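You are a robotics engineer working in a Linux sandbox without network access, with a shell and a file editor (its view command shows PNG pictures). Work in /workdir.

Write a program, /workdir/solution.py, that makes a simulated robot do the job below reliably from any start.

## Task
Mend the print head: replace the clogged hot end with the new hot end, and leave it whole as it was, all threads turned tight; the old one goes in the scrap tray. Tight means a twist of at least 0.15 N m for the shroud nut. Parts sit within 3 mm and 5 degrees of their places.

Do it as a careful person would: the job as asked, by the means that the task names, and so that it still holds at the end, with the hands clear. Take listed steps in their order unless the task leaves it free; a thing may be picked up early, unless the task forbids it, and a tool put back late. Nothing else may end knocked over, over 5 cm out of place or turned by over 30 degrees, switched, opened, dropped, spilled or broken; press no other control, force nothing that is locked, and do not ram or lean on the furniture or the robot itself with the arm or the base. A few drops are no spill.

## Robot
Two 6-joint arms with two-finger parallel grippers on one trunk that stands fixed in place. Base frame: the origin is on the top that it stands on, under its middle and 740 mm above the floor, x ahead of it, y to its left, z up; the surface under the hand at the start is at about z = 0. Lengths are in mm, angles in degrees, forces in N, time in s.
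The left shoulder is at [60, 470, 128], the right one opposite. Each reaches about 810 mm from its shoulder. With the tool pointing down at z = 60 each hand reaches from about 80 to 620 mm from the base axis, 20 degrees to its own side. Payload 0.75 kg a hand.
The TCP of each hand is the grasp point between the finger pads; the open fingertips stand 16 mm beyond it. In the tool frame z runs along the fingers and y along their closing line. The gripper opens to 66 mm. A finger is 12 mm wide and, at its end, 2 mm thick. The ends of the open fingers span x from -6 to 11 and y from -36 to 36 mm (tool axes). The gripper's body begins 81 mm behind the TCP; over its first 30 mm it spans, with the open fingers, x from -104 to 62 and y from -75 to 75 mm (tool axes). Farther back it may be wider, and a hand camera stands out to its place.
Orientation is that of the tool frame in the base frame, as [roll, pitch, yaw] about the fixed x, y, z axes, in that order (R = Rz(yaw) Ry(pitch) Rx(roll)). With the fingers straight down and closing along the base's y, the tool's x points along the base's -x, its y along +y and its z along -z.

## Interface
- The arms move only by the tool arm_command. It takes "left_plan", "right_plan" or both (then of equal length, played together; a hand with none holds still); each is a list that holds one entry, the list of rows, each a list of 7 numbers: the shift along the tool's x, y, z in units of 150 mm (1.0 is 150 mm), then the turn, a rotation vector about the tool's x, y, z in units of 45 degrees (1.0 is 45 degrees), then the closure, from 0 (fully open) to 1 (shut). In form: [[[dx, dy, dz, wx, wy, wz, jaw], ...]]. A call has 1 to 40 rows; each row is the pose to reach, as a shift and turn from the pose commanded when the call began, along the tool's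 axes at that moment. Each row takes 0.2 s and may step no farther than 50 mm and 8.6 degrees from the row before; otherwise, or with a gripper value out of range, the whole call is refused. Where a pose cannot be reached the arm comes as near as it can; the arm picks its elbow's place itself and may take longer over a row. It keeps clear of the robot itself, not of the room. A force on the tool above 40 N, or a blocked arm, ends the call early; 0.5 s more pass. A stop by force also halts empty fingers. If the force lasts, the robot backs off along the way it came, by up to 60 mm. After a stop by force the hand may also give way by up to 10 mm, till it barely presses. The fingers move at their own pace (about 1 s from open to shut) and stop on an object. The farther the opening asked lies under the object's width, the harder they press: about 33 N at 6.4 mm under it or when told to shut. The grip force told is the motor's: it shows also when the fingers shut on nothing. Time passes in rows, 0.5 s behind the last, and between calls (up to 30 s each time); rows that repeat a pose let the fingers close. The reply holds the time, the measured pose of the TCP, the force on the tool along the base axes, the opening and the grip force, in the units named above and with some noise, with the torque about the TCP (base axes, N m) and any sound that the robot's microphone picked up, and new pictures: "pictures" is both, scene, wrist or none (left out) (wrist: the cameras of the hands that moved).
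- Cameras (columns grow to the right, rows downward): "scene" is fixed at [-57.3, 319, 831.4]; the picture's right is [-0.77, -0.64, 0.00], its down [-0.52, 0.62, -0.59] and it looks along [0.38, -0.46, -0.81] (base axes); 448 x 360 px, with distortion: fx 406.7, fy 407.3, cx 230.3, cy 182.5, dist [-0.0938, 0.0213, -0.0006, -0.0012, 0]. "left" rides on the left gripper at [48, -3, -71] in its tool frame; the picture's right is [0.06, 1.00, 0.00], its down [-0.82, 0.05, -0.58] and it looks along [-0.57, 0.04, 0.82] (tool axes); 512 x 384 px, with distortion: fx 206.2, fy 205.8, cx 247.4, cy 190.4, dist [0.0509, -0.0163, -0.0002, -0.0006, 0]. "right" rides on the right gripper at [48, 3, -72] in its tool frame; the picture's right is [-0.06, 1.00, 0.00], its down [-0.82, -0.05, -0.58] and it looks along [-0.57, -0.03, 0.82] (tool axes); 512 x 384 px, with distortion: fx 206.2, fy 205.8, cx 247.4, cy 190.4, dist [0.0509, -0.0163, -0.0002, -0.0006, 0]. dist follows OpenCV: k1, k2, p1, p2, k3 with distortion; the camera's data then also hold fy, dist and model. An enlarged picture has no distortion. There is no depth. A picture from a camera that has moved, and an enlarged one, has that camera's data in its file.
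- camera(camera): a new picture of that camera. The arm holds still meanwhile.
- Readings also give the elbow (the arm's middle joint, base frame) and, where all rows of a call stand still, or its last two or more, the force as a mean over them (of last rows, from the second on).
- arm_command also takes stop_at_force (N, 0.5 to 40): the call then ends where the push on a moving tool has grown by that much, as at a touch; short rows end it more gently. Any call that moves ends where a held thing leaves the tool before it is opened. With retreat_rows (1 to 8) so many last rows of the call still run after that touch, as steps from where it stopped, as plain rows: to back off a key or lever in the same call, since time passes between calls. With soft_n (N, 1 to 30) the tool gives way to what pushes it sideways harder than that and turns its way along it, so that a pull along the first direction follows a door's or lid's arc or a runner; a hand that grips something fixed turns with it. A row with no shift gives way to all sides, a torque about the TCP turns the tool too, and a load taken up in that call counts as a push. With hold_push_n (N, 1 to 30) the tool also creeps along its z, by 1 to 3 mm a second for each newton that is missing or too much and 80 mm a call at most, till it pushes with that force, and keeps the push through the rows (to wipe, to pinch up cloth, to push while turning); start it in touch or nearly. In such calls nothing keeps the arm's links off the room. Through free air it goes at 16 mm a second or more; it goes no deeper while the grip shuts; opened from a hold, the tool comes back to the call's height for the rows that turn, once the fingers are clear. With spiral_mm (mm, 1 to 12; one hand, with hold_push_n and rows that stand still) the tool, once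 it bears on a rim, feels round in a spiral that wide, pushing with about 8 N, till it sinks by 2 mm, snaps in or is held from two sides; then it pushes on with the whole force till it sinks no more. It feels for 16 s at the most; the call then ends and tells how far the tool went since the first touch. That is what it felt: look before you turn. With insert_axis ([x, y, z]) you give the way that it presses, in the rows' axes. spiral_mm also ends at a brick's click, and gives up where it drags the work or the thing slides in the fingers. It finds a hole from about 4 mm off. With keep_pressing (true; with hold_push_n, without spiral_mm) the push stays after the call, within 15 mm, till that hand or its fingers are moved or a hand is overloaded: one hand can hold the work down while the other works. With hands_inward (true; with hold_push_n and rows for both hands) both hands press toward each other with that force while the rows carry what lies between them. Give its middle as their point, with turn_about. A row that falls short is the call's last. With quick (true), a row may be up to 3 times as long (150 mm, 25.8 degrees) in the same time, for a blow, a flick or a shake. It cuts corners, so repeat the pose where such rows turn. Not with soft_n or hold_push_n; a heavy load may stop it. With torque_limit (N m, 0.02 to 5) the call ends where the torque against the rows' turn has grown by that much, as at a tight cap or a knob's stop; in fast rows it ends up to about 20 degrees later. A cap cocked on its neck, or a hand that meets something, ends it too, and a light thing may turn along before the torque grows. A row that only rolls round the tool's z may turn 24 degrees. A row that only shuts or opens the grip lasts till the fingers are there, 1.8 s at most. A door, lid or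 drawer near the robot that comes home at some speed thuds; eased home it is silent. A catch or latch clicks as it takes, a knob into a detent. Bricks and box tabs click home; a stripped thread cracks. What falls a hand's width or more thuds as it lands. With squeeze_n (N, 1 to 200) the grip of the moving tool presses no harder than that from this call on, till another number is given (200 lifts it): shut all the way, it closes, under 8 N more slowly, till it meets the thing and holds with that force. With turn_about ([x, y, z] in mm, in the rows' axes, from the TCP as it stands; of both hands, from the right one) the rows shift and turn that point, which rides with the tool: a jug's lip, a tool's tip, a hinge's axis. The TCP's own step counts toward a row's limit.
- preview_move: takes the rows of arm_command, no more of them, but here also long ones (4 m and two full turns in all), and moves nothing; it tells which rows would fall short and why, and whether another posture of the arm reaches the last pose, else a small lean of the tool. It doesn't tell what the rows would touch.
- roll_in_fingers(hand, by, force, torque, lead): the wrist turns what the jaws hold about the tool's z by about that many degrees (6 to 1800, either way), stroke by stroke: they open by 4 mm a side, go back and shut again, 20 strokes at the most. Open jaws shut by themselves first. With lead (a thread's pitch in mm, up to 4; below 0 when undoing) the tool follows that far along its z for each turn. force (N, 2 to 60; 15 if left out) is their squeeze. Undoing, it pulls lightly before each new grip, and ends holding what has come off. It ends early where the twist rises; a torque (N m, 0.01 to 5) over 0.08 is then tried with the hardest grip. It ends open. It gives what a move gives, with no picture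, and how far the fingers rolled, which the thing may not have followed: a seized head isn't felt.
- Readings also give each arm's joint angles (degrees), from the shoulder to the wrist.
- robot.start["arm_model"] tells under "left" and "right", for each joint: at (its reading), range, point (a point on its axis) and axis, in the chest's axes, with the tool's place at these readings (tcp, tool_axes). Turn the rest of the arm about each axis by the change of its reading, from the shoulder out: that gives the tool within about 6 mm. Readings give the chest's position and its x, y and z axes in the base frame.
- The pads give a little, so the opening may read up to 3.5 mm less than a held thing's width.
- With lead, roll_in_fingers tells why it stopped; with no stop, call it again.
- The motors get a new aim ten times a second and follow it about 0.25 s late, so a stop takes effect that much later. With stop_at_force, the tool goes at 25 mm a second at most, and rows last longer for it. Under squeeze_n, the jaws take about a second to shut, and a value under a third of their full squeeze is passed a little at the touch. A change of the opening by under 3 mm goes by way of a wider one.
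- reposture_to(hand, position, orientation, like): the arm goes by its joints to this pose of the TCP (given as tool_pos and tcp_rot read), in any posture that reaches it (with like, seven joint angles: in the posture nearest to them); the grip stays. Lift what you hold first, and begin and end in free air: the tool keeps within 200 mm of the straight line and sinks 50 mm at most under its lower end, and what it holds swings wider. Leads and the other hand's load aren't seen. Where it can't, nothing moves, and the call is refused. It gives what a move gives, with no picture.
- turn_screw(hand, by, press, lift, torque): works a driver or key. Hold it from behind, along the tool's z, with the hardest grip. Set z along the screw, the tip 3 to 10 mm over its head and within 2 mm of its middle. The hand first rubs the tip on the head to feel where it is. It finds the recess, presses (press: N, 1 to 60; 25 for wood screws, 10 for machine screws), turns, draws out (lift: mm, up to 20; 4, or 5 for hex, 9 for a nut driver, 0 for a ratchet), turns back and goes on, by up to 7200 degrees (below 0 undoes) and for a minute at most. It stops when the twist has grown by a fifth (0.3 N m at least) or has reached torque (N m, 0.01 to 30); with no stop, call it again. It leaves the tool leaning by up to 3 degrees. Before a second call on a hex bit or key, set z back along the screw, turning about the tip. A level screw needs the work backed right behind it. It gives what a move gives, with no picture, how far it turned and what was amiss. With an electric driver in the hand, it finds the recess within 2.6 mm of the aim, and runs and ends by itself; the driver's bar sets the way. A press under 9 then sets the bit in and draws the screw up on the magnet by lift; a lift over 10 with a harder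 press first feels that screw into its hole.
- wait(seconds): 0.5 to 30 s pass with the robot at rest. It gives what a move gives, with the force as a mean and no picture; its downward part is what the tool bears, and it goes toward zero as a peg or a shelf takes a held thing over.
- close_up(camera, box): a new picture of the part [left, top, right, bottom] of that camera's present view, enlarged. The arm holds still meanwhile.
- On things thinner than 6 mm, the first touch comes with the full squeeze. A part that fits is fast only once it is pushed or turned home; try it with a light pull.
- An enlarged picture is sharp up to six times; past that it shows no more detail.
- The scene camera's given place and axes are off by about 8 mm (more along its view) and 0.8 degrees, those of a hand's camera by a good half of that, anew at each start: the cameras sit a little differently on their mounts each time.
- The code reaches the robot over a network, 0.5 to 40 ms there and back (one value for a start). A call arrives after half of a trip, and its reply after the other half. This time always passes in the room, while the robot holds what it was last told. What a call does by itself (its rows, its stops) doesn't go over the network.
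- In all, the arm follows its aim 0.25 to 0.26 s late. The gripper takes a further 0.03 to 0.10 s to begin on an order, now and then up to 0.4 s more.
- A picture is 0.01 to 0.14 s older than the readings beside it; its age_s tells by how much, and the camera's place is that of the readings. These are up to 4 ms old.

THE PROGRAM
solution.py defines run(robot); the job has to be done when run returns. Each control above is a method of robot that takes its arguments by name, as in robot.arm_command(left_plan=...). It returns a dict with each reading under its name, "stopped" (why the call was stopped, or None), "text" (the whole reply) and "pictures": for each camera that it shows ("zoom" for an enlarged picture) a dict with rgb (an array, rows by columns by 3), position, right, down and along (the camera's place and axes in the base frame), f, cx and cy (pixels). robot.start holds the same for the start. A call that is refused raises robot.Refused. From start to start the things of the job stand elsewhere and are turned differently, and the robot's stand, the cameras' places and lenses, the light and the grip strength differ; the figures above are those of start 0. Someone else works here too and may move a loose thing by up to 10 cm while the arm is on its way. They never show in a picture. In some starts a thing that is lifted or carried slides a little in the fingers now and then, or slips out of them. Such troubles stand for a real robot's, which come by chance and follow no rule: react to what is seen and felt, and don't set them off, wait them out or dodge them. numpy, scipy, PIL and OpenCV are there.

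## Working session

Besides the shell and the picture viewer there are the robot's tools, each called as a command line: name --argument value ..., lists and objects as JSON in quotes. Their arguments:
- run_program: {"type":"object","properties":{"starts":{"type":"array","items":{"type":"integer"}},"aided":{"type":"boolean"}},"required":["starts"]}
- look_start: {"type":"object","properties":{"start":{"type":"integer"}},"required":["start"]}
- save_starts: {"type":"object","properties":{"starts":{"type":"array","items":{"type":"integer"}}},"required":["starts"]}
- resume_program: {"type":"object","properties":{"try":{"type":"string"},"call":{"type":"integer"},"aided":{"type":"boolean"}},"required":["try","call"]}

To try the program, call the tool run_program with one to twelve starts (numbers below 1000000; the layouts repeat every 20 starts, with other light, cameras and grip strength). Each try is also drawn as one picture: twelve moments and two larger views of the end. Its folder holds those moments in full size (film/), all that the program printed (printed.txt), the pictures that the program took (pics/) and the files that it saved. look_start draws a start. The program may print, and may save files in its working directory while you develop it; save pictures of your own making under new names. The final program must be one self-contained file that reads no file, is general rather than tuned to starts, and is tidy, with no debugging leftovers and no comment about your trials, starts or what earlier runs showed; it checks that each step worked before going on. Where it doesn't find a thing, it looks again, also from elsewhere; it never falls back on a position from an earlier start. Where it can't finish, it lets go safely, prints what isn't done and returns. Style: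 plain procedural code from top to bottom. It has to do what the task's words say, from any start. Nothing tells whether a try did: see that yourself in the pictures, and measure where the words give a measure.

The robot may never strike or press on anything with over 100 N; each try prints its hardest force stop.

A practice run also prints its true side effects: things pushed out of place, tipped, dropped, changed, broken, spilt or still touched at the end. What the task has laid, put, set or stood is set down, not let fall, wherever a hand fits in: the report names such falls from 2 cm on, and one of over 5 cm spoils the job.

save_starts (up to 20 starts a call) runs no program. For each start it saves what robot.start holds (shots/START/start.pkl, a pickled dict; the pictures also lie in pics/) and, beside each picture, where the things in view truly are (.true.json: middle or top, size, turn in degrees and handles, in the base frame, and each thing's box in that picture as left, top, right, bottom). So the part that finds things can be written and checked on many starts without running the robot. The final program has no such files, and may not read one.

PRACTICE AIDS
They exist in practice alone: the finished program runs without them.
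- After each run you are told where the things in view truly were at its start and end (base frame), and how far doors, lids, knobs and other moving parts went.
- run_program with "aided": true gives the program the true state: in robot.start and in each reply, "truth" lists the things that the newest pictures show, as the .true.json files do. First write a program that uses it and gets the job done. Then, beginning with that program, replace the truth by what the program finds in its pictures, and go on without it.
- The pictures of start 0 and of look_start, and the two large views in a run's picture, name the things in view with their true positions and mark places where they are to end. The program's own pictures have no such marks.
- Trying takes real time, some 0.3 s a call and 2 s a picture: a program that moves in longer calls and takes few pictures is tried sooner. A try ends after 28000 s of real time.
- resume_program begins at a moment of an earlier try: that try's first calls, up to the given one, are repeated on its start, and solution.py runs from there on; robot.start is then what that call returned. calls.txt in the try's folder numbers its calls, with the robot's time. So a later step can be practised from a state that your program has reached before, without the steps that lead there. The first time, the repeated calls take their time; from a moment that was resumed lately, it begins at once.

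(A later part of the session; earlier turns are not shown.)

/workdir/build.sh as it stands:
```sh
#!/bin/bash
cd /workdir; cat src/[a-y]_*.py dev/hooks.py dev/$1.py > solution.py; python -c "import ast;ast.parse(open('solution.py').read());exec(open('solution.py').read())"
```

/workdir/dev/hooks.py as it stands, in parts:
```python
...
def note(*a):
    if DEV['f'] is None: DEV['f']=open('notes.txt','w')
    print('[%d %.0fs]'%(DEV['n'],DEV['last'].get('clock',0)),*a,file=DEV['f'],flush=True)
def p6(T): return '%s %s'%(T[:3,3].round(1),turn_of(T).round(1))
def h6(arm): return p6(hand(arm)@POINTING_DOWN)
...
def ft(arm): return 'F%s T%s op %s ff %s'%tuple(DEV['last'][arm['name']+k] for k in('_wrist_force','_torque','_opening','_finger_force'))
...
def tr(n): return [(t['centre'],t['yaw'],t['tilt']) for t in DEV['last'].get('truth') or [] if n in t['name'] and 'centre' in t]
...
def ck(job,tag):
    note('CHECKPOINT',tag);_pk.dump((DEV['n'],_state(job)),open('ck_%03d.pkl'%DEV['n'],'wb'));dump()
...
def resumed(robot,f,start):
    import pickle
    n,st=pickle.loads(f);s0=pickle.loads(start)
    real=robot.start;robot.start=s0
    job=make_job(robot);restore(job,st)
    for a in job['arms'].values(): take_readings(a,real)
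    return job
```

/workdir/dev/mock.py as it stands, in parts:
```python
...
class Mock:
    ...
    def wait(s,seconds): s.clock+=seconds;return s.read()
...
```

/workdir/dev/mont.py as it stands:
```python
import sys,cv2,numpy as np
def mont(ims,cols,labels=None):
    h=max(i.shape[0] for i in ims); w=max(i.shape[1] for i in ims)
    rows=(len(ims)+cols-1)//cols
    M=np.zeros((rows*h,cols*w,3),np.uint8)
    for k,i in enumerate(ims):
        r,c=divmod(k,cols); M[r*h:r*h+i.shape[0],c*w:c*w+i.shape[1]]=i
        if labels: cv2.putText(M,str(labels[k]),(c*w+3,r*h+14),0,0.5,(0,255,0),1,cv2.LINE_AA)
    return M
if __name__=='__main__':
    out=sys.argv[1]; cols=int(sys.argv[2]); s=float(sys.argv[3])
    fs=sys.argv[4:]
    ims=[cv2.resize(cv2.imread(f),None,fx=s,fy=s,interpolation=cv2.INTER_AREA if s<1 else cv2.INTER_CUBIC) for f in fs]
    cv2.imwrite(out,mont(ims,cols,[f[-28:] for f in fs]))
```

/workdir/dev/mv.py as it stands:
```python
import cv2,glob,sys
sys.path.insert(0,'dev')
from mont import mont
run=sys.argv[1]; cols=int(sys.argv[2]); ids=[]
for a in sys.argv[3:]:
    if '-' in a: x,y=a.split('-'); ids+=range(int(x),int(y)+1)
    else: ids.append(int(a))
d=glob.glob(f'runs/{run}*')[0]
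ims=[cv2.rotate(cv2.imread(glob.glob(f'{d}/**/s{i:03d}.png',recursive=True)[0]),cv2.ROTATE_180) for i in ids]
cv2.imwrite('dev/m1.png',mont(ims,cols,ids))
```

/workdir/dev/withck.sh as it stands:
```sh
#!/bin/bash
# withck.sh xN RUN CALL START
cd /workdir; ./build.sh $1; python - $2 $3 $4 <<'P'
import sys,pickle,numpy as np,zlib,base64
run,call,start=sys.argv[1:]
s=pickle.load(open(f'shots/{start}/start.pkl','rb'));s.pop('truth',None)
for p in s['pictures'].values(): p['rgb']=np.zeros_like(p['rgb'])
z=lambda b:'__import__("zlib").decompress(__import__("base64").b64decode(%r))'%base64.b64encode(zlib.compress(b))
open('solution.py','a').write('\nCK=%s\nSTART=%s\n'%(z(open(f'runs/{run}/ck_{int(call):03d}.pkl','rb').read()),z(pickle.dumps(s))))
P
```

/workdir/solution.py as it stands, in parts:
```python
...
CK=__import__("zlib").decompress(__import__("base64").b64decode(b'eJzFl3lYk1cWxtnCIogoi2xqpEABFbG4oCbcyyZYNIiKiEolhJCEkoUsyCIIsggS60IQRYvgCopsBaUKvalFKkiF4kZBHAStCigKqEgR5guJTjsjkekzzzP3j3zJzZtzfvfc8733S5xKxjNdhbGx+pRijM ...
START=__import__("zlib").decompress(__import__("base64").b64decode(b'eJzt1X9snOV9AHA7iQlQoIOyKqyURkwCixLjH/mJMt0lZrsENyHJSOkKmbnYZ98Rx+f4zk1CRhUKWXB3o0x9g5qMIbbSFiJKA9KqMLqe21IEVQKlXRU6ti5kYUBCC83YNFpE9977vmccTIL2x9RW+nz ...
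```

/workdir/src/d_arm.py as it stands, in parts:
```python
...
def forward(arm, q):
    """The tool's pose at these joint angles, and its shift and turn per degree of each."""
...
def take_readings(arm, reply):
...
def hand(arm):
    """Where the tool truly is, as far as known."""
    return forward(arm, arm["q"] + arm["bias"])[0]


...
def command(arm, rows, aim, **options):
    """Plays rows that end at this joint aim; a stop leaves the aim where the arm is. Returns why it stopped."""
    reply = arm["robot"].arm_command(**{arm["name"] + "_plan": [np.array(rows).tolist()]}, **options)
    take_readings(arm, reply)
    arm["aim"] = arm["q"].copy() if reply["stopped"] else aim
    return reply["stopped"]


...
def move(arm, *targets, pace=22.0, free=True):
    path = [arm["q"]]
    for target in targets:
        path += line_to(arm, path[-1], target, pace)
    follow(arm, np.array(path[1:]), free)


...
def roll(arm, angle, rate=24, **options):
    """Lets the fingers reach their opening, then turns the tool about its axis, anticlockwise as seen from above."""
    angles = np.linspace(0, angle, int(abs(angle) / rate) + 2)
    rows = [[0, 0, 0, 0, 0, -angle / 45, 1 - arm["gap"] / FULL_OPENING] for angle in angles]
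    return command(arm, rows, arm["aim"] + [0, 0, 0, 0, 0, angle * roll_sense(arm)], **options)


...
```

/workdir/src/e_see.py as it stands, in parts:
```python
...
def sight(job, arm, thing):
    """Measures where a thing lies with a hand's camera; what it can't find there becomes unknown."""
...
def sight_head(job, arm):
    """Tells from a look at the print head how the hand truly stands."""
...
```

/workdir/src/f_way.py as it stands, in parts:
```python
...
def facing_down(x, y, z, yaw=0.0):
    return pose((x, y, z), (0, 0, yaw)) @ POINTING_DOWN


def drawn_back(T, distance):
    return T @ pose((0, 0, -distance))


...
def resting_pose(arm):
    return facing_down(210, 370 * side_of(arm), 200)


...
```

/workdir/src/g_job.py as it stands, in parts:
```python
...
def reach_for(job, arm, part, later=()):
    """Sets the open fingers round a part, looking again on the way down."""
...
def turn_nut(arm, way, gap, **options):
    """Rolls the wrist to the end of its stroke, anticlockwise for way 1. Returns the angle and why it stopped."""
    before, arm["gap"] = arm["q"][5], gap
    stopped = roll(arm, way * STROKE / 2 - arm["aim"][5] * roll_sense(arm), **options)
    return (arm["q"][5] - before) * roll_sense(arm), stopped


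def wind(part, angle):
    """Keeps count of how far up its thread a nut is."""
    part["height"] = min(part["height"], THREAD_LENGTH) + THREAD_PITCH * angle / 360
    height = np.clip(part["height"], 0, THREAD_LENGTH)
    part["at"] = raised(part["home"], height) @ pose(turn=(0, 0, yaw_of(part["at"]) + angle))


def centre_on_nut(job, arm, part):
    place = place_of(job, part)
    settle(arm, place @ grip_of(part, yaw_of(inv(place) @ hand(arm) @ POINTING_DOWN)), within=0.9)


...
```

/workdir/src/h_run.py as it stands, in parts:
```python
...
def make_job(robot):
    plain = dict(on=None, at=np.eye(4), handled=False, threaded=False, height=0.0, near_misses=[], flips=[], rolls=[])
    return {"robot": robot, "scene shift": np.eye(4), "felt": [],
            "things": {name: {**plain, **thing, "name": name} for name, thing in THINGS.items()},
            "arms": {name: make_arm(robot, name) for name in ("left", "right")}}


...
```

```bash
cd /workdir; cut -c1-420 runs/016_start12/notes.txt | grep -v "head(table)" | head -150
```

```text
[1 754s] move r [357.5 -14.6 124.2] [-0.2  0.5 73.9] err [-2.4  0.9 -3.8] 
[3 754s] measure #1 right nut(head) 0.89 o0.87 -> [-0.3  0.1  0.8] [ 0.  -0.  -0.4]
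[4 757s] move r [359.4 -16.1  99.7] [-0.2  0.1 73.6] err [-0.3 -0.3 -1.1] 
[6 757s] measure #3 right nut(head) 0.93 o0.86 -> [ 0.1 -0.  -0.3] [ 0.2 -0.1  0.1]
[7 760s] move r [358.2 -14.4  79.2] [ 0.5  0.1 73.8] err [-1.6  1.3 -1.2] 
[8 761s] move r [360.1 -14.6  81.2] [ 0.5 -0.1 73.6] err [0.3 1.2 0.7] 
[9 762s] settle err [0.2 0.4 0.7] [-0.1 -0.  -0. ]
[10 764s] roll 141 q6 -157.3 [360.2 -14.3  81.8] [  -0.     0.7 -145.3] F[3.2, 5.2, 1.8] T[-0.05, 0.05, -0.01] op 33.0 ff 0.0
[11 766s] move r [358.9 -16.3  80.1] [   0.1    0.6 -145.3] err [ 0.1  0.7 -0.4] 
[11 766s] settle err [ 0.1  0.7 -0.4] [ 0.3 -0.2  0.1]
[13 766s] measure #5 right nut(head) 0.87 o0.89 -> [ 0.1 -0.2 -0.1] [-0.4  0.1 -0.1]
[13 766s] NUT 0 5 [ 0.1 -0.2  5.4] [-0.1 -0.2 73.8]
[14 771s] roll -315 q6 157.0 [359.3 -17.1  80.7] [  1.2   0.  -99.8] F[-0.4, -1.0, -0.2] T[0.14, -0.19, 0.05] op 21.1 ff 19.3
[15 775s] roll 315 q6 -156.8 [357.8 -17.   81.3] [   1.     0.2 -145.8] F[-0.7, 0.2, -0.6] T[-0.02, 0.03, 0.01] op 33.0 ff 0.1
[16 776s] move r [357.8 -14.6  79.5] [   0.2    0.3 -145.6] err [-1.1  2.1  0.2] 
[17 778s] move r [358.2 -16.5  80.3] [  -0.2   -0.1 -145.8] err [-0.8  0.1  1. ] 
[17 778s] settle err [-0.8  0.1  1. ] [-0.1  0.1  0. ]
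[19 778s] measure #7 right nut(head) 0.88 o0.89 -> [-0.1 -0.   0.1] [-0.2  0.1 -1.8]
[19 778s] NUT 1 4.301518685975397 [ 0.1 -0.1  4.4] [ -0.2  -0.1 117.8]
[20 783s] roll -315 q6 157.1 [359.5 -17.1  79.9] [  -0.3   -0.  -100. ] F[-0.2, 0.1, -0.1] T[0.12, -0.17, 0.03] op 21.1 ff 18.4
[21 787s] roll 315 q6 -157.1 [359.7 -15.8  79.7] [   0.1    0.3 -145.8] F[1.8, 1.9, -0.8] T[0.05, 0.02, -0.05] op 33.0 ff 0.0
[23 789s] move r [359.  -15.9  77.9] [   0.3   -0.  -145.7] err [ 0.1  0.8 -0.7] 
[23 789s] settle err [ 0.2  0.8 -0.7] [ 0.1 -0.2  0.1]
[25 789s] measure #9 right nut(head) 0.87 o0.89 -> [-0.2  0.   0.2] [-0.1  0.2 -1.4]
[25 789s] NUT 2 3.6034665076303356 [ 0.2 -0.1  3.8] [ -0.3  -0.  164.1]
[26 794s] roll -315 q6 157.2 [359.4 -16.6  78. ] [   0.2    0.2 -100. ] F[1.1, 2.5, -0.1] T[-0.05, -0.06, 0.04] op 21.1 ff 18.6
[27 798s] roll 315 q6 -156.9 [358.8 -16.9  78.7] [   0.     0.  -145.8] F[-0.8, -1.5, -1.6] T[0.03, -0.02, -0.02] op 33.0 ff 0.1
[27 798s] settle err [-0.2 -0.2  0.8] [ 0. -0.  0.]
[29 798s] measure #11 right nut(head) 0.86 o0.89 -> [-0.1  0.2  0.2] [ 0.1  0.2 -1.3]
[29 798s] NUT 3 2.9052570497052095 [ 0.2 -0.1  3.1] [   0.3   -0.  -150. ]
[30 804s] roll -315 q6 157.3 [359.5 -16.9  78. ] [   0.1    0.1 -100.1] F[-3.0, -4.2, 0.1] T[0.09, -0.08, 0.03] op 21.1 ff 18.5
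[31 808s] roll 315 q6 -157.2 [359.5 -15.7  78.5] [   0.4    0.6 -145.6] F[1.2, 2.2, -0.5] T[0.02, -0.02, 0.02] op 33.0 ff 0.0
[32 809s] move r [359.4 -15.9  75.2] [  -0.     0.  -145.5] err [ 0.4  0.8 -2. ] 
[33 811s] move r [358.8 -16.6  75.5] [  -0.2   -0.2 -145.5] err [-0.1  0.  -1.7] 
[34 812s] move r [359.  -16.9  76.8] [  -0.1   -0.1 -145.5] err [ 0.1 -0.3 -0.4] 
[34 812s] settle err [ 0.1 -0.3 -0.4] [-0.1  0.1  0.1]
[36 812s] measure #13 right nut(head) 0.84 o0.90 -> [0.1 0.2 0.2] [ 0.3  0.1 -2. ]
[36 812s] NUT 4 2.2070067009762333 [ 0.2 -0.1  2.4] [   0.3   -0.2 -104.9]
[37 817s] roll -315 q6 157.2 [359.2 -17.2  77.1] [  -0.2    0.1 -100. ] F[0.2, -2.1, -0.7] T[0.08, -0.05, -0.01] op 21.1 ff 18.6
[38 821s] roll 315 q6 -156.8 [358.9 -17.   78.4] [  -0.2    0.  -146. ] F[0.4, 0.2, -0.5] T[-0.05, 0.08, -0.03] op 33.0 ff 0.1
[39 822s] move r [358.6 -17.2  77.2] [  -0.2   -0.1 -145.9] err [-0.3 -0.5  0.7] 
[39 822s] settle err [-0.4 -0.5  0.7] [-0.1  0.1  0.1]
[41 822s] measure #15 right nut(head) 0.85 o0.92 -> [0.2 0.1 0.2] [ 0.3 -0.1 -2.5]
[41 822s] NUT 5 1.5083637963769743 [ 0.2 -0.1  1.7] [  0.2  -0.2 -59.9]
[42 827s] roll -314 q6 157.3 [359.3 -17.5  77.1] [  -0.2    0.1 -100.1] F[-0.3, -0.8, 0.6] T[0.05, -0.08, 0.01] op 21.1 ff 18.9
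[43 831s] roll 315 q6 -157.0 [358.6 -17.5  74.7] [  -0.4    0.1 -145.8] F[2.0, 3.2, -1.4] T[-0.06, 0.08, -0.01] op 33.0 ff 0.1
[44 832s] settle err [-0.4  0.5 -0.9] [0.3 0.3 0.1]
[46 832s] measure #17 right nut(head) 0.85 o0.91 -> [ 0.1 -0.2  0.3] [ 0.1 -0.3 -2.6]
[46 832s] NUT 6 0.810381394302919 [ 0.1 -0.3  1.1] [  0.   -0.3 -14. ]
[48 837s] roll -30 q6 -127.5 [358.8 -16.2  75.1] [  -0.3    0.6 -175.4] F[-0.3, -1.0, -0.9] T[0.01, 0.0, 0.02] op 21.1 ff 19.5
[49 839s] roll -30 q6 -97.3 [358.8 -16.   75.1] [  0.2  -0.5 154.5] F[-2.7, -4.3, -2.4] T[0.14, -0.07, 0.04] op 21.1 ff 19.5
[50 841s] roll -30 q6 -67.4 [359.1 -16.   75. ] [  0.3  -0.4 124.6] F[-1.0, -1.9, -1.6] T[0.06, -0.07, 0.06] op 21.1 ff 18.7
[51 844s] roll -30 q6 -37.5 [359.3 -16.   75. ] [ 0.4 -0.4 94.6] F[2.7, 2.1, -1.3] T[0.04, 0.08, 0.0] op 21.1 ff 19.5
[52 846s] roll -30 q6 -7.3 [359.5 -16.   75. ] [ 0.4 -0.3 64.4] F[1.9, 3.4, 0.3] T[-0.01, 0.04, 0.01] op 21.1 ff 18.8
[53 848s] roll -30 q6 22.8 [359.7 -16.2  75. ] [ 0.4 -0.2 34.3] F[1.9, 1.5, 0.2] T[0.02, 0.05, 0.04] op 21.1 ff 18.9
[54 851s] roll -30 q6 52.8 [359.7 -16.3  75. ] [ 0.4 -0.1  4.3] F[0.4, 0.3, -0.4] T[0.18, 0.0, 0.04] op 21.1 ff 18.8
[55 853s] roll -30 q6 82.7 [359.7 -16.4  74.9] [  0.3   0.1 -25.6] F[2.2, 3.4, -0.2] T[-0.12, 0.09, 0.07] op 21.1 ff 19.3
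[56 856s] roll -30 q6 112.1 [359.6 -16.6  74.9] [  0.2   0.2 -55. ] F[0.4, 0.8, -0.1] T[0.07, -0.04, 0.1] op 21.1 ff 18.9
[57 858s] roll -30 q6 141.9 [359.4 -16.2  74.9] [  0.3   0.3 -84.8] F[3.2, 3.1, 0.0] T[-0.05, 0.09, 0.15] op 20.8 ff 17.8
[57 858s] CHECKPOINT seat
[58 860s] roll -3 q6 144.7 [359.4 -16.2  75. ] [  0.3   0.3 -87.6] F[1.9, 1.6, -0.1] T[0.02, 0.04, 0.17] op 20.8 ff 18.1
[58 860s] lag 1.1035031871214471
[59 861s] roll -3 q6 147.6 [359.4 -16.3  75. ] [  0.3   0.4 -90.5] F[1.5, 3.3, -0.5] T[0.0, 0.09, 0.13] op 20.8 ff 17.9
[59 861s] lag 1.2355822266271161
[60 863s] roll -3 q6 150.8 [359.4 -16.3  75. ] [  0.3   0.4 -93.7] F[1.5, 2.0, -0.9] T[0.09, -0.08, 0.19] op 20.8 ff 18.4
[60 863s] lag 1.0087190363984746
[61 864s] roll -3 q6 154.0 [359.4 -16.3  75.1] [  0.3   0.3 -96.9] F[2.3, 3.1, 0.2] T[-0.03, 0.07, 0.17] op 20.8 ff 18.0
[61 864s] lag 0.8805002965050619
[62 865s] roll -3 q6 156.7 [359.4 -16.4  75.2] [  0.3   0.4 -99.7] F[-0.8, -1.3, 0.8] T[0.16, -0.11, 0.14] op 20.8 ff 17.7
[62 865s] lag 1.1104214098849923
[63 867s] roll -3 q6 160.2 [359.3 -16.6  75.2] [   0.3    0.3 -103.1] F[-2.9, -5.7, -1.2] T[0.18, -0.14, 0.09] op 20.8 ff 18.4
[63 867s] lag 0.6591507708785969
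[64 868s] roll -3 q6 163.0 [359.5 -16.7  75.4] [   0.1    0.3 -105.8] F[-2.8, -4.3, 0.0] T[0.15, -0.09, 0.16] op 20.8 ff 18.1
[64 868s] lag 0.8899911577618127
[65 869s] roll -3 q6 166.0 [359.5 -16.6  75.5] [   0.2    0.2 -108.9] F[-1.2, -1.7, 0.8] T[0.16, -0.07, 0.14] op 20.8 ff 17.8
[65 869s] lag 0.8525838377151729
[66 871s] roll -3 q6 168.7 [359.4 -16.6  75.6] [   0.2    0.3 -111.6] F[2.5, 3.5, 0.3] T[-0.02, 0.01, 0.21] op 20.8 ff 18.5
[66 871s] lag 1.1657894727982807
[67 872s] roll -3 q6 171.7 [359.5 -16.5  75.6] [   0.2    0.2 -114.6] F[3.0, 4.0, 1.5] T[-0.16, -0.05, 0.16] op 20.8 ff 18.6
[67 872s] lag 1.1308429367327903
[68 873s] roll -3 q6 174.1 [359.5 -16.6  75.7] [   0.1    0.6 -117.1] F[2.2, 1.1, -0.1] T[-0.13, -0.12, 0.18] op 21.1 ff 18.7
[68 873s] lag 1.7189796100569765
[69 875s] roll -3 q6 174.5 [359.5 -16.6  75.7] [  -0.     0.7 -117.5] F[0.8, -0.1, 0.5] T[0.11, -0.07, 0.08] op 21.1 ff 18.4
[69 875s] lag 4.367513246318396
[70 876s] roll -3 q6 174.4 [359.6 -16.6  75.8] [  -0.3    1.4 -117.8] F[-0.8, 2.1, -0.1] T[-0.18, -0.15, 0.08] op 21.1 ff 19.2
[70 876s] lag 7.408329383581645
[71 878s] roll -3 q6 174.5 [359.8 -16.7  76. ] [  -0.5    2.1 -118.2] F[-2.8, -2.0, -0.7] T[0.02, -0.17, 0.07] op 21.1 ff 18.9
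[71 878s] lag 10.358670629859603
[72 880s] F[-3.2, -1.1, -1.1] T[-0.01, -0.15, 0.09] op 21.1 ff 19.2 174.5910652963027
[73 881s] F[-1.1, -1.4, -1.2] T[0.02, -0.08, 0.01] op 33.3 ff 0.5 175.2010453310205
[74 884s] move r [373.7 -24.9 115.2] [  -0.7    4.2 -109. ] err [ 8.5 -4.2  5.3] 
[76 884s] measure #19 right nut(head) 0.94 o0.90 -> [ 0.2 -0.1  0.3] [-0.2 -0.1  6. ]
[76 884s] [0.2 0.  0.4] [-0.2 -0.1 55.6]
[77 887s] move r [359.2  36.3 136.7] [  8.2   4.7 -83.3] err [-0.7 -4.6  8.7] 
[79 887s] measure #21 left nut(head) 0.96 o0.86 -> [-0.1  0.1  1. ] [-0.4  0.3 -0.3]
[80 890s] move r [358.4  37.1 106.2] [  5.5   4.  -83.5] err [-1.7 -4.   5.2] 
[82 890s] measure #23 left nut(head) 0.94 o0.85 -> [ 0.1  0.  -0.2] [-0.   0.3 -0. ]
[83 893s] move r [358.2  37.3  83.9] [  3.9   3.2 -83.7] err [-1.9 -3.8  3.1] 
[84 895s] move r [357.4  36.1  80.5] [  3.1   3.2 -83.8] err [-2.7 -5.  -0.3] 
[85 896s] move r [356.   37.4  80.7] [  3.2   2.9 -83.7] err [-4.1 -3.7 -0.1] 
[86 898s] move r [355.1  36.7  77.7] [  2.8   2.5 -83.8] err [-5.  -4.4 -3.1] 
[87 900s] move r [355.1  36.7  79.6] [  2.9   2.3 -84.2] err [-5.  -4.4 -1.2] 
[88 901s] move r [354.9  37.5  75.3] [  2.7   2.2 -84.1] err [-5.2 -3.5 -5.5] 
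[89 903s] move r [356.8  36.6  72.3] [  2.3   1.8 -84.7] err [-3.3 -4.5 -8.5] 
[89 903s] settle err [-3.6 -4.7 -8.5] [-1.   0.7  6.9]
[90 926s] STOP roll_in_fingers the arm has no room for the strokes | clock: 926.5; left_tool_pos: [205.2, 368.6, 209.5]; left_tcp_rot: [-177.0, -3.0, -179.5]; left_wrist_force: [0.7, 0.0, -0.7]; left_torque: [-0.05, 0.01, -0.01]; left_opening: 33.0; left_finger_force: 0.0; le
[90 926s] clock: 926.5
left_tool_pos: [205.2, 368.6, 209.5]
left_tcp_rot: [-177.0, -3.0, -179.5]
left_wrist_force: [0.7, 0.0, -0.7]
left_torque: [-0.05, 0.01, -0.01]
left_opening: 33.0
left_finger_force: 0.0
left_joint angles: [30.3, -34.3, 0.0, 124.5, 4.2, 90.9, 30.9]
left_elbow: [-44.0, 530.0, 409.0]
right_tool_pos: [353.2, 40.1, 72.6]
right_tcp_rot: [178.7, -3.4, 75.6]
right_wrist_force: [-4.2, -8.2, -5.1]
right_torque: [0.15, -0.08, 0.0]
right_opening: 21.3
right_finger_force: 12.8
right_joint angles: [60.2, 53.2, 0.0, 34.6, -0.3, 88.6, 164.6]
right_elbow: [197.0, -230.9, 259.9]
chest position: [-0.1, 0.1, 128.0]
chest axes: [[1.0, 0.0, 0.0], [0.0, 1.0, 0.0], [0.0, 0.0, 1.0]]
fingers rolled: 4.0
strokes: 3
stopped: the arm has no room for the strokes
[91 929s] move r [356.8  31.6  96.4] [   2.3    2.  -106.4] err [ -2.   -2.8 -11.6] 
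[93 929s] measure #25 left nut(head) 0.92 o0.87 -> [ 0.4  0.3 -1.5] [  0.6  -0.7 -13.6]
[93 929s] [0.6 0.  4.3] [ -0.   -0.3 -59.9]
[93 929s] CHECKPOINT end
```

```bash
cd /workdir; cat > dev/x9.py <<'E'
@guarded
def run(robot):
    job=resumed(robot,CK,START);T=job['things']
    arm=job['arms']['right'];part=T['right nut']
    orig=robot.arm_command
    def ac(**k):
        r=orig(**k);extra=[l for l in r['text'].split('\n') if not l.startswith(('left_','right_','chest','clock'))]+[(a,b) for a,b in r.items() if a not in robot.start]
        if extra: note('EXTRA',extra)
        return r
    robot.arm_command=ac
    command(arm,[[0,0,0,0,0,0,.5]],arm['aim'],squeeze_n=200)
    def chk():
        turn_nut(arm,1,part['gap']);centre_on_nut(job,arm,part)
        sight_head(job,arm);sight(job,arm,part);note('NUT',part['height'],p6(inv(part['home'])@part['at']))
    for lim,rate in ((0.2,24),(0.25,24),(0.25,10),(0.3,10),(0.4,10)):
        chk();a,stop=turn_nut(arm,-1,0,rate=rate,torque_limit=lim);wind(part,a);note('LIM',lim,rate,a,stop,tr('nut'))
        take_readings(arm,robot.wait(seconds=1));note(ft(arm),arm['q'][5])
    chk();move(arm,drawn_back(hand(arm),34),pace=8)
    part=T['left nut'];reach_for(job,arm,part)
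    for k in range(10):
        chk();a,stop=turn_nut(arm,-1,0,torque_limit=0.22);wind(part,a);note('LIM',a,stop)
        if stop: break
    chk();move(arm,drawn_back(hand(arm),34),pace=8);ck(job,'end')
    move(arm,facing_down(250,-200,200))
    turn_nut(arm,-1,66);roll(arm,-40);note(arm['aim'],arm['q']);roll(arm,100);note(arm['aim'],arm['q'])
    def sync():
        A=forward(arm,arm['aim'])[0];r=robot.reposture_to(hand='right',position=A[:3,3].tolist(),orientation=Rotation.from_matrix(A[:3,:3]).as_euler('xyz',degrees=True).tolist(),like=np.insert(arm['aim'],2,0).tolist());take_readings(arm,r);note('sync',r['text'][-200:],arm['aim']-arm['q'])
    sync();move(arm,facing_down(350,-200,200));move(arm,facing_down(400,-250,200))
    command(arm,[[-k*20/150,0,0,0,0,0,0] for k in range(1,4)]+[[-.4,k*20/150,-k*10/150,0,0,0,0] for k in range(1,18)],arm['aim']);note(h6(arm))
    command(arm,[[k*20/150,0,0,0,0,0,0] for k in range(1,9)],arm['aim']);note(h6(arm))
    sync();move(arm,facing_down(350,-200,200));move(arm,facing_down(300,-250,200))
E
dev/withck.sh x9 016_start12 57 12; sed -n 476,480p runs/016_start12/calls.txt; head -3 runs/016_start12/calls.txt
```

```text
476 853.2 s arm_command
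477 855.8 s arm_command
478 858.5 s arm_command
479 859.9 s arm_command
480 861.2 s arm_command
1 0.8 s arm_command
2 4.2 s arm_command
3 4.2 s close_up
```

resume_program --try "016_start12" --call 478 --aided true

```text
start 12: the program ran to its end; ended at 920 s after 36 calls; force stops 2, the hardest at 50 N; side effects: ph nut1 is still touched; picture: runs/017_start12/film.png
truly, at the start (base frame, mm): new hot end middle [289.0, -122.0, 11.0], turned 87.0 degrees; neck clamp middle [357.0, 10.0, 43.0], turned -90.0 degrees; cooling fan middle [329.0, 10.0, 46.0], turned -90.0 degrees; fan shroud middle [332.0, 10.0, 46.0], turned -90.0 degrees; shroud nut middle [357.0, 39.0, 62.0], turned -90.0 degrees; shroud nut middle [357.0, -19.0, 62.0], turned -90.0 degrees; clogged hot end middle [325.0, 10.0, 29.0], turned -90.0 degrees; scrap top [352.0, -297.0, 4.0], turned -91.0 degrees; scrap tray middle [352.0, -297.0, 12.0], turned -91.0 degrees; leaflet middle [576.0, 39.0, 133.0], turned -101.0 degrees
truly, at the end (base frame, mm): new hot end middle [325.0, 10.0, 29.0], turned -90.0 degrees; neck clamp middle [357.0, 10.0, 43.0], turned -90.0 degrees; cooling fan middle [329.0, 10.0, 46.0], turned -90.0 degrees; fan shroud middle [333.0, 9.0, 46.0], turned -90.0 degrees; shroud nut middle [357.0, 39.0, 67.0], turned -1.0 degrees; shroud nut middle [357.0, -19.0, 62.0], turned 91.0 degrees; leaflet middle [576.0, 39.0, 133.0], turned -101.0 degrees; scrap tray middle [352.0, -297.0, 12.0], turned -91.0 degrees
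e Setback(stopped)
<run_path>.Setback: stopped in row 7 (right hand): the force on the tool passed its limit at 40 N (the readings are from after the stop); the commanded pose is now the measured one
```

```bash
cd /workdir; cut -c1-420 runs/017_start12/notes.txt | grep -v "head(table)\|settle\|measure" | sed 's/| clock.*//' | head -150
```

```text
[1 860s] EXTRA ["right joints allow a turn about the tool's z of: [30.0, -310.0]", ('left_mean force', [-0.13, -0.03, -0.11]), ('right_mean force', [2.45, 3.21, -0.34]), ("right joints allow a turn about the tool's z of", [30.0, -310.0]), ('truth', [{'name': 'new hot end', 'centre': [325.0, 10.0, 29.0], 'size': [22.0, 100.0, 22.0], 'yaw': -90.0, 'tilt': 0, 'foot_top_z': [18.0, 40.0]}, {'name': 'neck clamp', 'centre':
[2 863s] EXTRA ["right joints allow a turn about the tool's z of: [330.0, -10.0]", ("right joints allow a turn about the tool's z of", [330.0, -10.0]), ('truth', [{'name': 'new hot end', 'centre': [325.0, 10.0, 29.0], 'size': [22.0, 100.0, 22.0], 'yaw': -90.0, 'tilt': 0, 'foot_top_z': [18.0, 40.0]}, {'name': 'neck clamp', 'centre': [357.0, 10.0, 43.0], 'size': [74.0, 14.0, 16.0], 'yaw': -90.0, 'tilt': 0, 'foot_top_z'
[2 863s] roll 300 q6 -156.9 [358.5 -16.5  75.9] [  -0.1    0.6 -145.9] F[-1.8, -4.0, -1.8] T[0.11, -0.01, 0.02] op 32.8 ff 0.0
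[4 863s] NUT 0.1458912884097534 [ 0.1 -0.1  0.2] [-0.2 -0.3 64.4]
[5 865s] roll -315 q6 -140.4 [359.8 -16.2  76.1] [   0.1    0.6 -162.4] F[3.6, 4.8, 2.8] T[-0.31, 0.0, -0.08] op 20.8 ff 24.6
[6 867s] F[3.0, 3.9, 2.9] T[-0.32, 0.04, -0.06] op 20.8 ff 24.1 -140.9112352917277
[7 868s] EXTRA ["right joints allow a turn about the tool's z of: [330.0, -10.0]", ("right joints allow a turn about the tool's z of", [330.0, -10.0]), ('truth', [{'name': 'new hot end', 'centre': [325.0, 10.0, 29.0], 'size': [22.0, 100.0, 22.0], 'yaw': -90.0, 'tilt': 0, 'foot_top_z': [18.0, 40.0]}, {'name': 'neck clamp', 'centre': [357.0, 10.0, 43.0], 'size': [74.0, 14.0, 16.0], 'yaw': -90.0, 'tilt': 0, 'foot_top_z'
[7 868s] roll 17 q6 -158.1 [359.3 -16.7  76. ] [  -0.1    0.5 -144.8] F[-2.0, -2.3, -1.4] T[0.1, -0.07, 0.02] op 33.0 ff 0.0
[9 868s] NUT 0.10913678452694867 [0.3 0.  0.3] [-0.1 -0.4 69.2]
[10 871s] roll -315 q6 -87.8 [354.3 -12.7  76. ] [  0.4  -0.7 145.5] F[-1.7, 0.7, 1.4] T[0.06, -0.08, -0.15] op 21.1 ff 24.1
[11 872s] F[0.4, 1.5, 0.3] T[0.06, -0.03, -0.05] op 20.8 ff 24.0 -88.3219703856711
[12 874s] EXTRA ["right joints allow a turn about the tool's z of: [330.0, -10.0]", ("right joints allow a turn about the tool's z of", [330.0, -10.0]), ('truth', [{'name': 'new hot end', 'centre': [325.0, 10.0, 29.0], 'size': [22.0, 100.0, 22.0], 'yaw': -90.0, 'tilt': 0, 'foot_top_z': [18.0, 40.0]}, {'name': 'neck clamp', 'centre': [357.0, 10.0, 43.0], 'size': [74.0, 14.0, 16.0], 'yaw': -90.0, 'tilt': 0, 'foot_top_z
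[12 874s] roll 70 q6 -158.4 [354.4 -13.5  77. ] [   0.1    0.6 -143.8] F[-3.3, -6.3, -1.5] T[0.09, -0.07, 0.02] op 33.0 ff 0.1
[13 875s] EXTRA ["right joints allow a turn about the tool's z of: [330.0, -10.0]", ("right joints allow a turn about the tool's z of", [330.0, -10.0]), ('truth', [{'name': 'new hot end', 'centre': [325.0, 10.0, 29.0], 'size': [22.0, 100.0, 22.0], 'yaw': -90.0, 'tilt': 0, 'foot_top_z': [18.0, 40.0]}, {'name': 'neck clamp', 'centre': [357.0, 10.0, 43.0], 'size': [74.0, 14.0, 16.0], 'yaw': -90.0, 'tilt': 0, 'foot_top_z
[13 875s] move r [361.4 -17.9  77.6] [   0.2    0.5 -142.6] err [ 2.4 -1.2  2.6] 
[14 877s] EXTRA ["right joints allow a turn about the tool's z of: [330.0, -10.0]", ("right joints allow a turn about the tool's z of", [330.0, -10.0]), ('truth', [{'name': 'new hot end', 'centre': [325.0, 10.0, 29.0], 'size': [22.0, 100.0, 22.0], 'yaw': -90.0, 'tilt': 0, 'foot_top_z': [18.0, 40.0]}, {'name': 'neck clamp', 'centre': [357.0, 10.0, 43.0], 'size': [74.0, 14.0, 16.0], 'yaw': -90.0, 'tilt': 0, 'foot_top_z
[14 877s] move r [359.8 -17.2  77.7] [   0.3    0.  -142.5] err [ 0.9 -0.5  2.7] 
[15 878s] EXTRA ["right joints allow a turn about the tool's z of: [330.0, -10.0]", ("right joints allow a turn about the tool's z of", [330.0, -10.0]), ('truth', [{'name': 'new hot end', 'centre': [325.0, 10.0, 29.0], 'size': [22.0, 100.0, 22.0], 'yaw': -90.0, 'tilt': 0, 'foot_top_z': [18.0, 40.0]}, {'name': 'neck clamp', 'centre': [357.0, 10.0, 43.0], 'size': [74.0, 14.0, 16.0], 'yaw': -90.0, 'tilt': 0, 'foot_top_z
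[15 878s] move r [357.9 -16.9  77.4] [  -0.3    0.4 -142.5] err [-1.  -0.2  2.4] 
[16 880s] EXTRA ["right joints allow a turn about the tool's z of: [330.0, -10.0]", ("right joints allow a turn about the tool's z of", [330.0, -10.0]), ('truth', [{'name': 'new hot end', 'centre': [325.0, 10.0, 29.0], 'size': [22.0, 100.0, 22.0], 'yaw': -90.0, 'tilt': 0, 'foot_top_z': [18.0, 40.0]}, {'name': 'neck clamp', 'centre': [357.0, 10.0, 43.0], 'size': [74.0, 14.0, 16.0], 'yaw': -90.0, 'tilt': 0, 'foot_top_z
[16 880s] move r [359.6 -17.1  75.3] [  -0.1   -0.1 -143. ] err [ 0.7 -0.4  0.3] 
[18 880s] NUT -0.04709246134929321 [ 0.2 -0.1  0.4] [ 0.  -0.2  3.7]
[19 888s] roll -316 q6 7.6 [357.1 -19.4  76.3] [-0.2  0.6 49.7] F[-2.9, -2.8, 2.6] T[0.03, 0.04, -0.21] op 20.3 ff 23.9
[20 889s] F[-1.3, -1.8, 1.0] T[-0.09, 0.12, -0.1] op 20.3 ff 23.7 6.967172606356753
[21 892s] EXTRA ["right joints allow a turn about the tool's z of: [330.0, -10.0]", ("right joints allow a turn about the tool's z of", [330.0, -10.0]), ('truth', [{'name': 'new hot end', 'centre': [325.0, 10.0, 29.0], 'size': [22.0, 100.0, 22.0], 'yaw': -90.0, 'tilt': 0, 'foot_top_z': [18.0, 40.0]}, {'name': 'neck clamp', 'centre': [357.0, 10.0, 43.0], 'size': [74.0, 14.0, 16.0], 'yaw': -90.0, 'tilt': 0, 'foot_top_z
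[21 892s] roll 165 q6 -158.4 [358.4 -17.2  75.6] [  -0.1    0.3 -144.3] F[-0.5, -0.3, -0.1] T[0.09, -0.04, 0.01] op 33.3 ff 0.0
[23 892s] NUT -0.4190831882405329 [0.3 0.3 0.3] [   0.3    0.1 -179. ]
[24 896s] roll -315 q6 -83.1 [353.8 -11.6  75.5] [  0.4  -0.9 141. ] F[-0.8, 0.8, 1.6] T[0.07, 0.01, -0.19] op 20.8 ff 23.9
[25 898s] F[0.4, 1.5, 0.2] T[0.07, 0.03, -0.1] op 20.8 ff 24.0 -83.39059270383329
[26 900s] EXTRA ["right joints allow a turn about the tool's z of: [330.0, -10.0]", ("right joints allow a turn about the tool's z of", [330.0, -10.0]), ('truth', [{'name': 'new hot end', 'centre': [325.0, 10.0, 29.0], 'size': [22.0, 100.0, 22.0], 'yaw': -90.0, 'tilt': 0, 'foot_top_z': [18.0, 40.0]}, {'name': 'neck clamp', 'centre': [357.0, 10.0, 43.0], 'size': [74.0, 14.0, 16.0], 'yaw': -90.0, 'tilt': 0, 'foot_top_z
[26 900s] roll 74 q6 -158.1 [355.1 -12.7  75.2] [   0.2    0.8 -144.1] F[0.3, 0.5, 0.6] T[-0.12, -0.02, -0.03] op 33.0 ff 0.2
[27 901s] EXTRA ["right joints allow a turn about the tool's z of: [330.0, -10.0]", ("right joints allow a turn about the tool's z of", [330.0, -10.0]), ('truth', [{'name': 'new hot end', 'centre': [325.0, 10.0, 29.0], 'size': [22.0, 100.0, 22.0], 'yaw': -90.0, 'tilt': 0, 'foot_top_z': [18.0, 40.0]}, {'name': 'neck clamp', 'centre': [357.0, 10.0, 43.0], 'size': [74.0, 14.0, 16.0], 'yaw': -90.0, 'tilt': 0, 'foot_top_z
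[27 901s] move r [358.6 -16.2  74.6] [   0.2    0.3 -143.8] err [-0.4  0.5 -0.4] 
[29 901s] NUT -0.5865185719071175 [ 0.2 -0.   0.5] [-0.2 -0.1 90.7]
[30 908s] roll -315 q6 -55.0 [351.9   0.5  75.7] [  1.   -3.7 113.5] F[4.3, 9.7, 6.0] T[0.28, 0.33, 0.1] op 10.7 ff 15.1
[31 910s] F[3.1, 8.1, 0.5] T[0.04, -0.03, 0.04] op 0.0 ff 19.0 -55.21144697151609
[32 912s] roll 103 q6 -149.2 [332.7  -9.5  74. ] [  -2.9   -0.1 -151.3] F[2.6, 4.9, -0.1] T[-0.03, 0.09, 0.01] op 50.2 ff 0.2
[33 914s] EXTRA ["right joints allow a turn about the tool's z of: [320.0, -20.0]", 'stops so far: 1, the hardest at 50 N', ("right joints allow a turn about the tool's z of", [320.0, -20.0]), ('stops so far', '1, the hardest at 50 N'), ('truth', [{'name': 'new hot end', 'centre': [325.0, 10.0, 29.0], 'size': [22.0, 100.0, 22.0], 'yaw': -90.0, 'tilt': 0, 'foot_top_z': [18.0, 40.0]}, {'name': 'neck clamp', 'centre': [
[33 914s] move r [336.  -13.7  74.2] [  -3.5   -1.2 -153. ] err [-22.9   2.9  -0.8] 
[34 916s] EXTRA ["right joints allow a turn about the tool's z of: [320.0, -20.0]", 'stops so far: 1, the hardest at 50 N', ("right joints allow a turn about the tool's z of", [320.0, -20.0]), ('stops so far', '1, the hardest at 50 N'), ('truth', [{'name': 'new hot end', 'centre': [325.0, 10.0, 29.0], 'size': [22.0, 100.0, 22.0], 'yaw': -90.0, 'tilt': 0, 'foot_top_z': [18.0, 40.0]}, {'name': 'neck clamp', 'centre': [
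[34 916s] move r [336.3 -13.1  73.8] [  -3.6   -1.4 -153.7] err [-22.6   3.5  -1.2] 
[35 918s] EXTRA ["right joints allow a turn about the tool's z of: [320.0, -20.0]", 'stops so far: 1, the hardest at 50 N', ("right joints allow a turn about the tool's z of", [320.0, -20.0]), ('stops so far', '1, the hardest at 50 N'), ('truth', [{'name': 'new hot end', 'centre': [325.0, 10.0, 29.0], 'size': [22.0, 100.0, 22.0], 'yaw': -90.0, 'tilt': 0, 'foot_top_z': [18.0, 40.0]}, {'name': 'neck clamp', 'centre': [
[35 918s] move r [336.4 -13.1  73.8] [  -3.3   -1.5 -154.1] err [-22.5   3.5  -1.2] 
[36 920s] Traceback (most recent call last):
  File "solution.py", line 1334, in run
    try: fn(Spy(robot))
         ~~^^^^^^^^^^^^
  File "solution.py", line 1411, in run
    chk();move(arm,drawn_back(hand(arm),34),pace=8)
    ~~~^^
  File "solution.py", line 1406, in chk
    turn_nut(arm,1,part['gap']);centre_on_nut(job,arm,part)
                                ~~~~~~~~~~~~~^^^^^^^^^^^^^^
  File "solution.py", line 1084, in centre_on_nut
    ~~~~~~^^^^^^^^^^^^^^^^^^^^^^^^^^^^^^^^^^^^^^^^^^^^^^^^^^^^^^^^^^^^^^^^^^^^^^^^^^^^^^^^^^^^^^^^
  File "solution.py", line 1348, in g
    try: r=f(*a,**k)
           ~^^^^^^^^
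    move(arm, target, pace=6)
    ~~~~^^^^^^^^^^^^^^^^^^^^^
  File "solution.py", line 1348, in g
    try: r=f(*a,**k)
           ~^^^^^^^^
  File "solution.py", line 597, in move
    follow(arm, np.array(path[1:]), free)
    ~~~~~~^^^^^^^^^^^^^^^^^^^^^^^^^^^^^^^
  File "solution.py", line 568, in follow
    send(arm, [arm["q"] + arm["sag"] + 0.8 * arm["drag"] * ways[0]] + aims + [aims[-1], path[-1] + arm["sag"]])
    ~~~~^^^^^^^^^^^^^^^^^^^^^^^^^^^^^^^^^^^^^^^^^^^^^^^^^^^^^^^^^^^^^^^^^^^^^^^^^^^^^^^^^^^^^^^^^^^^^^^^^^^^^^^
  File "solution.py", line 559, in send
    raise Setback(stopped)
```

```bash
cd /workdir; grep "STOP\|LIM\|SOUND" runs/017_start12/notes.txt | sed 's/| clock.*//' | cut -c1-600; grep -n "EXTRA" runs/017_start12/notes.txt | sed "s/('truth.*//" | grep -v "joints allow" | cut -c1-500; grep "^\[3[0-2] " runs/017_start12/notes.txt | sed "s/('truth.*//"| cut -c1-700; python dev/mv.py 017_start12 3 1 3 5 7 9
```

```text
[5 865s] STOP arm_command stopped in row 4 (right hand): the torque grew by the amount asked; the commanded pose is now the measured one 
[5 865s] LIM 0.2 24 -16.53952674726213 stopped in row 4 (right hand): the torque grew by the amount asked; the commanded pose is now the measured one [([357.0, 39.0, 67.0], -1.0, 0), ([357.0, -19.0, 62.0], 114.0, 0)]
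[10 871s] STOP arm_command stopped in row 5 (right hand): the torque grew by the amount asked; the commanded pose is now the measured one 
[10 871s] LIM 0.25 24 -70.30316064430883 stopped in row 5 (right hand): the torque grew by the amount asked; the commanded pose is now the measured one [([357.0, 39.0, 67.0], -1.0, 0), ([357.0, -19.0, 62.0], 93.0, 0)]
[19 888s] STOP arm_command stopped in row 20 (right hand): the torque grew by the amount asked; the commanded pose is now the measured one 
[19 888s] LIM 0.25 10 -167.39582710105785 stopped in row 20 (right hand): the torque grew by the amount asked; the commanded pose is now the measured one [([357.0, 39.0, 67.0], -1.0, 0), ([357.0, -19.0, 62.0], 91.0, 0)]
[24 896s] STOP arm_command stopped in row 10 (right hand): the torque grew by the amount asked; the commanded pose is now the measured one 
[24 896s] LIM 0.3 10 -75.3459226499631 stopped in row 10 (right hand): the torque grew by the amount asked; the commanded pose is now the measured one [([357.0, 39.0, 67.0], -1.0, 0), ([357.0, -19.0, 62.0], 90.0, 0)]
[30 908s] STOP arm_command stopped in row 14 (right hand): the torque grew by the amount asked; the commanded pose is now the measured one 
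[30 908s] LIM 0.4 10 -103.78147377262897 stopped in row 14 (right hand): the torque grew by the amount asked; the commanded pose is now the measured one [([357.0, 39.0, 67.0], -1.0, 0), ([357.0, -19.0, 62.0], 91.0, 0)]
[32 912s] STOP arm_command stopped in row 6 (right hand): the force on the tool passed its limit at 50 N (the readings are from after the stop); the commanded pose is now the measured one 
[36 920s] STOP arm_command stopped in row 7 (right hand): the force on the tool passed its limit at 40 N (the readings are from after the stop); the commanded pose is now the measured one 
[30 908s] STOP arm_command stopped in row 14 (right hand): the torque grew by the amount asked; the commanded pose is now the measured one | clock: 908.0; left_tool_pos: [205.1, 368.3, 209.4]; left_tcp_rot: [-177.0, -3.0, -179.5]; left_wrist_force: [0.0, -0.4, -0.9]; left_torque: [-0.02, -0.01, 0.0]; left_opening: 33.0; left_finger_force: 0.0; le
[30 908s] EXTRA ["right joints allow a turn about the tool's z of: [230.0, -120.0]", 'stopped in row 14 (right hand): the torque grew by the amount asked; the commanded pose is now the measured one', ("right joints allow a turn about the tool's z of", [230.0, -120.0]), ('stopped in row 14 (right hand)', 'the torque grew by the amount asked; the commanded pose is now the measured one'), 
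[30 908s] roll -315 q6 -55.0 [351.9   0.5  75.7] [  1.   -3.7 113.5] F[4.3, 9.7, 6.0] T[0.28, 0.33, 0.1] op 10.7 ff 15.1
[30 908s] LIM 0.4 10 -103.78147377262897 stopped in row 14 (right hand): the torque grew by the amount asked; the commanded pose is now the measured one [([357.0, 39.0, 67.0], -1.0, 0), ([357.0, -19.0, 62.0], 91.0, 0)]
[31 910s] F[3.1, 8.1, 0.5] T[0.04, -0.03, 0.04] op 0.0 ff 19.0 -55.21144697151609
[32 912s] STOP arm_command stopped in row 6 (right hand): the force on the tool passed its limit at 50 N (the readings are from after the stop); the commanded pose is now the measured one | clock: 912.0; left_tool_pos: [205.1, 368.3, 209.4]; left_tcp_rot: [-177.0, -3.0, -179.5]; left_wrist_force: [0.3, 0.5, -0.6]; left_torque: [0.01, -0.04, -0.01]; left_opening: 33.0; left_finger_force: 0.0; le
[32 912s] EXTRA ["right joints allow a turn about the tool's z of: [320.0, -20.0]", 'stops so far: 1, the hardest at 50 N', 'stopped in row 6 (right hand): the force on the tool passed its limit at 50 N (the readings are from after the stop); the commanded pose is now the measured one', ("right joints allow a turn about the tool's z of", [320.0, -20.0]), ('stops so far', '1, the hardest at 50 N'), ('stopped in row 6 (right hand)', 'the force on the tool passed its limit at 50 N (the readings are from after the stop); the commanded pose is now the measured one'), 
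[32 912s] roll 103 q6 -149.2 [332.7  -9.5  74. ] [  -2.9   -0.1 -151.3] F[2.6, 4.9, -0.1] T[-0.03, 0.09, 0.01] op 50.2 ff 0.2
```

View /workdir/dev/m1.png

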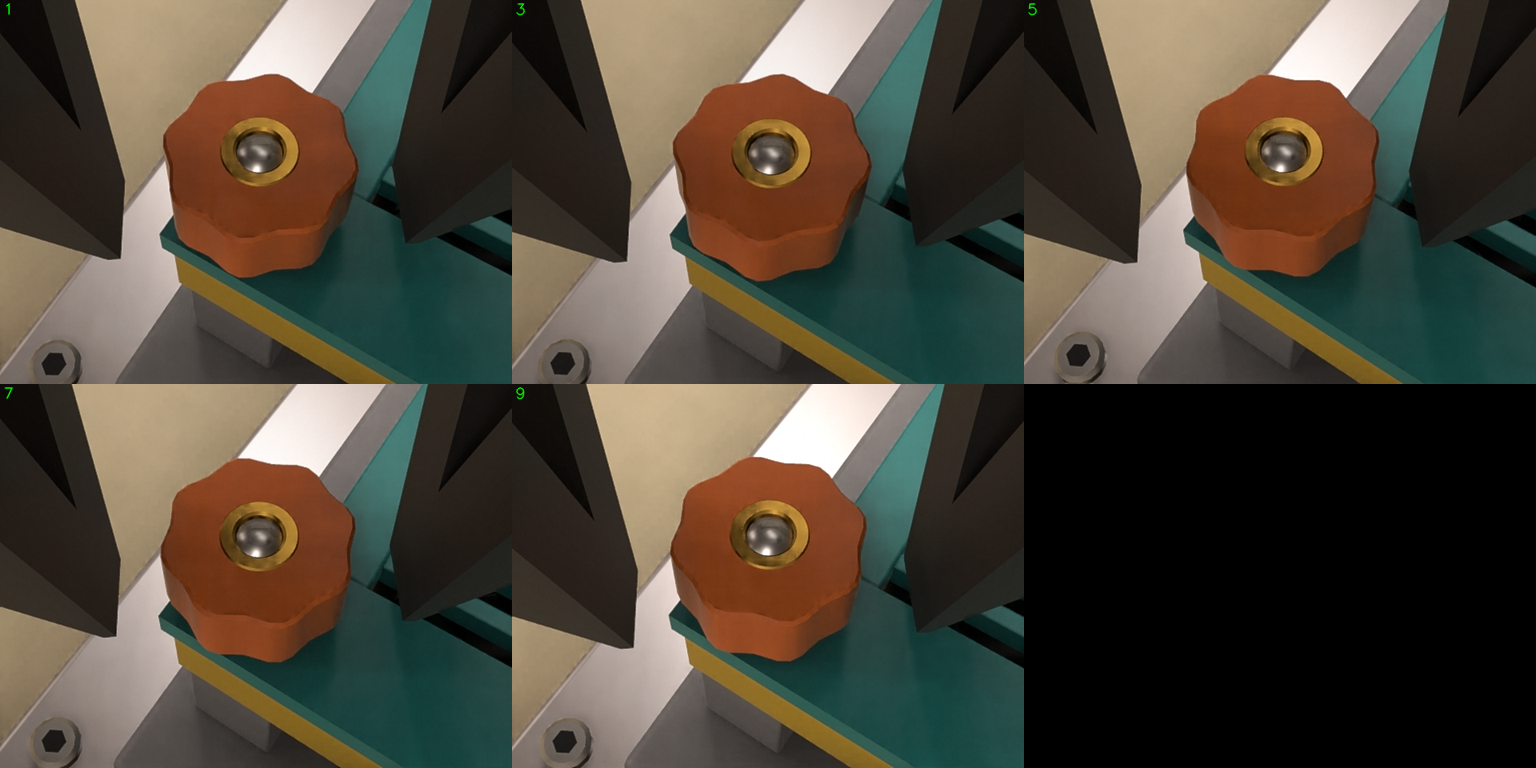

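```bash
cd /workdir; cat > dev/x10.py <<'E'
@guarded
def run(robot):
    job=make_job(robot);T=job['things']
    arm=job['arms']['right']
    orig=robot.arm_command
    def ac(**k):
        r=orig(**k);extra=[l for l in r['text'].split('\n') if not l.startswith(('left_','right_','chest','clock'))]+[(a,b) for a,b in r.items() if a not in robot.start]
        if extra: note('EXTRA',extra)
        return r
    robot.arm_command=ac
    move(job['arms']['left'],resting_pose(job['arms']['left']))
    move(arm,facing_down(250,-200,200))
    turn_nut(arm,-1,66);roll(arm,-20);note(arm['aim'],arm['q']);roll(arm,100);note(arm['aim'],arm['q']);roll(arm,-130);note(arm['aim'],arm['q']);roll(arm,100);note(arm['aim'],arm['q'])
    def sync():
        A=forward(arm,arm['aim'])[0];r=robot.reposture_to(hand='right',position=A[:3,3].tolist(),orientation=Rotation.from_matrix(A[:3,:3]).as_euler('xyz',degrees=True).tolist(),like=np.insert(arm['aim'],2,0).tolist());take_readings(arm,r);note('sync',r['text'][-200:],arm['aim']-arm['q'])
    sync();move(arm,facing_down(350,-200,200));move(arm,facing_down(400,-350,200));move(arm,facing_down(600,-450,200))
    command(arm,[[-k*20/150,0,0,0,0,0,0] for k in range(1,8)],arm['aim']);note(h6(arm))
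    command(arm,[[k*20/150,0,0,0,0,0,0] for k in range(1,8)],arm['aim']);note(h6(arm))
    sync();move(arm,facing_down(350,-200,200));move(arm,facing_down(300,-250,200));move(arm,facing_down(200,-100,120))
    for x in (150,120,90,60): move(arm,facing_down(x,-100,120))
    move(arm,facing_down(200,-100,120))
E
./build.sh x10
```

```text
(no output)
```

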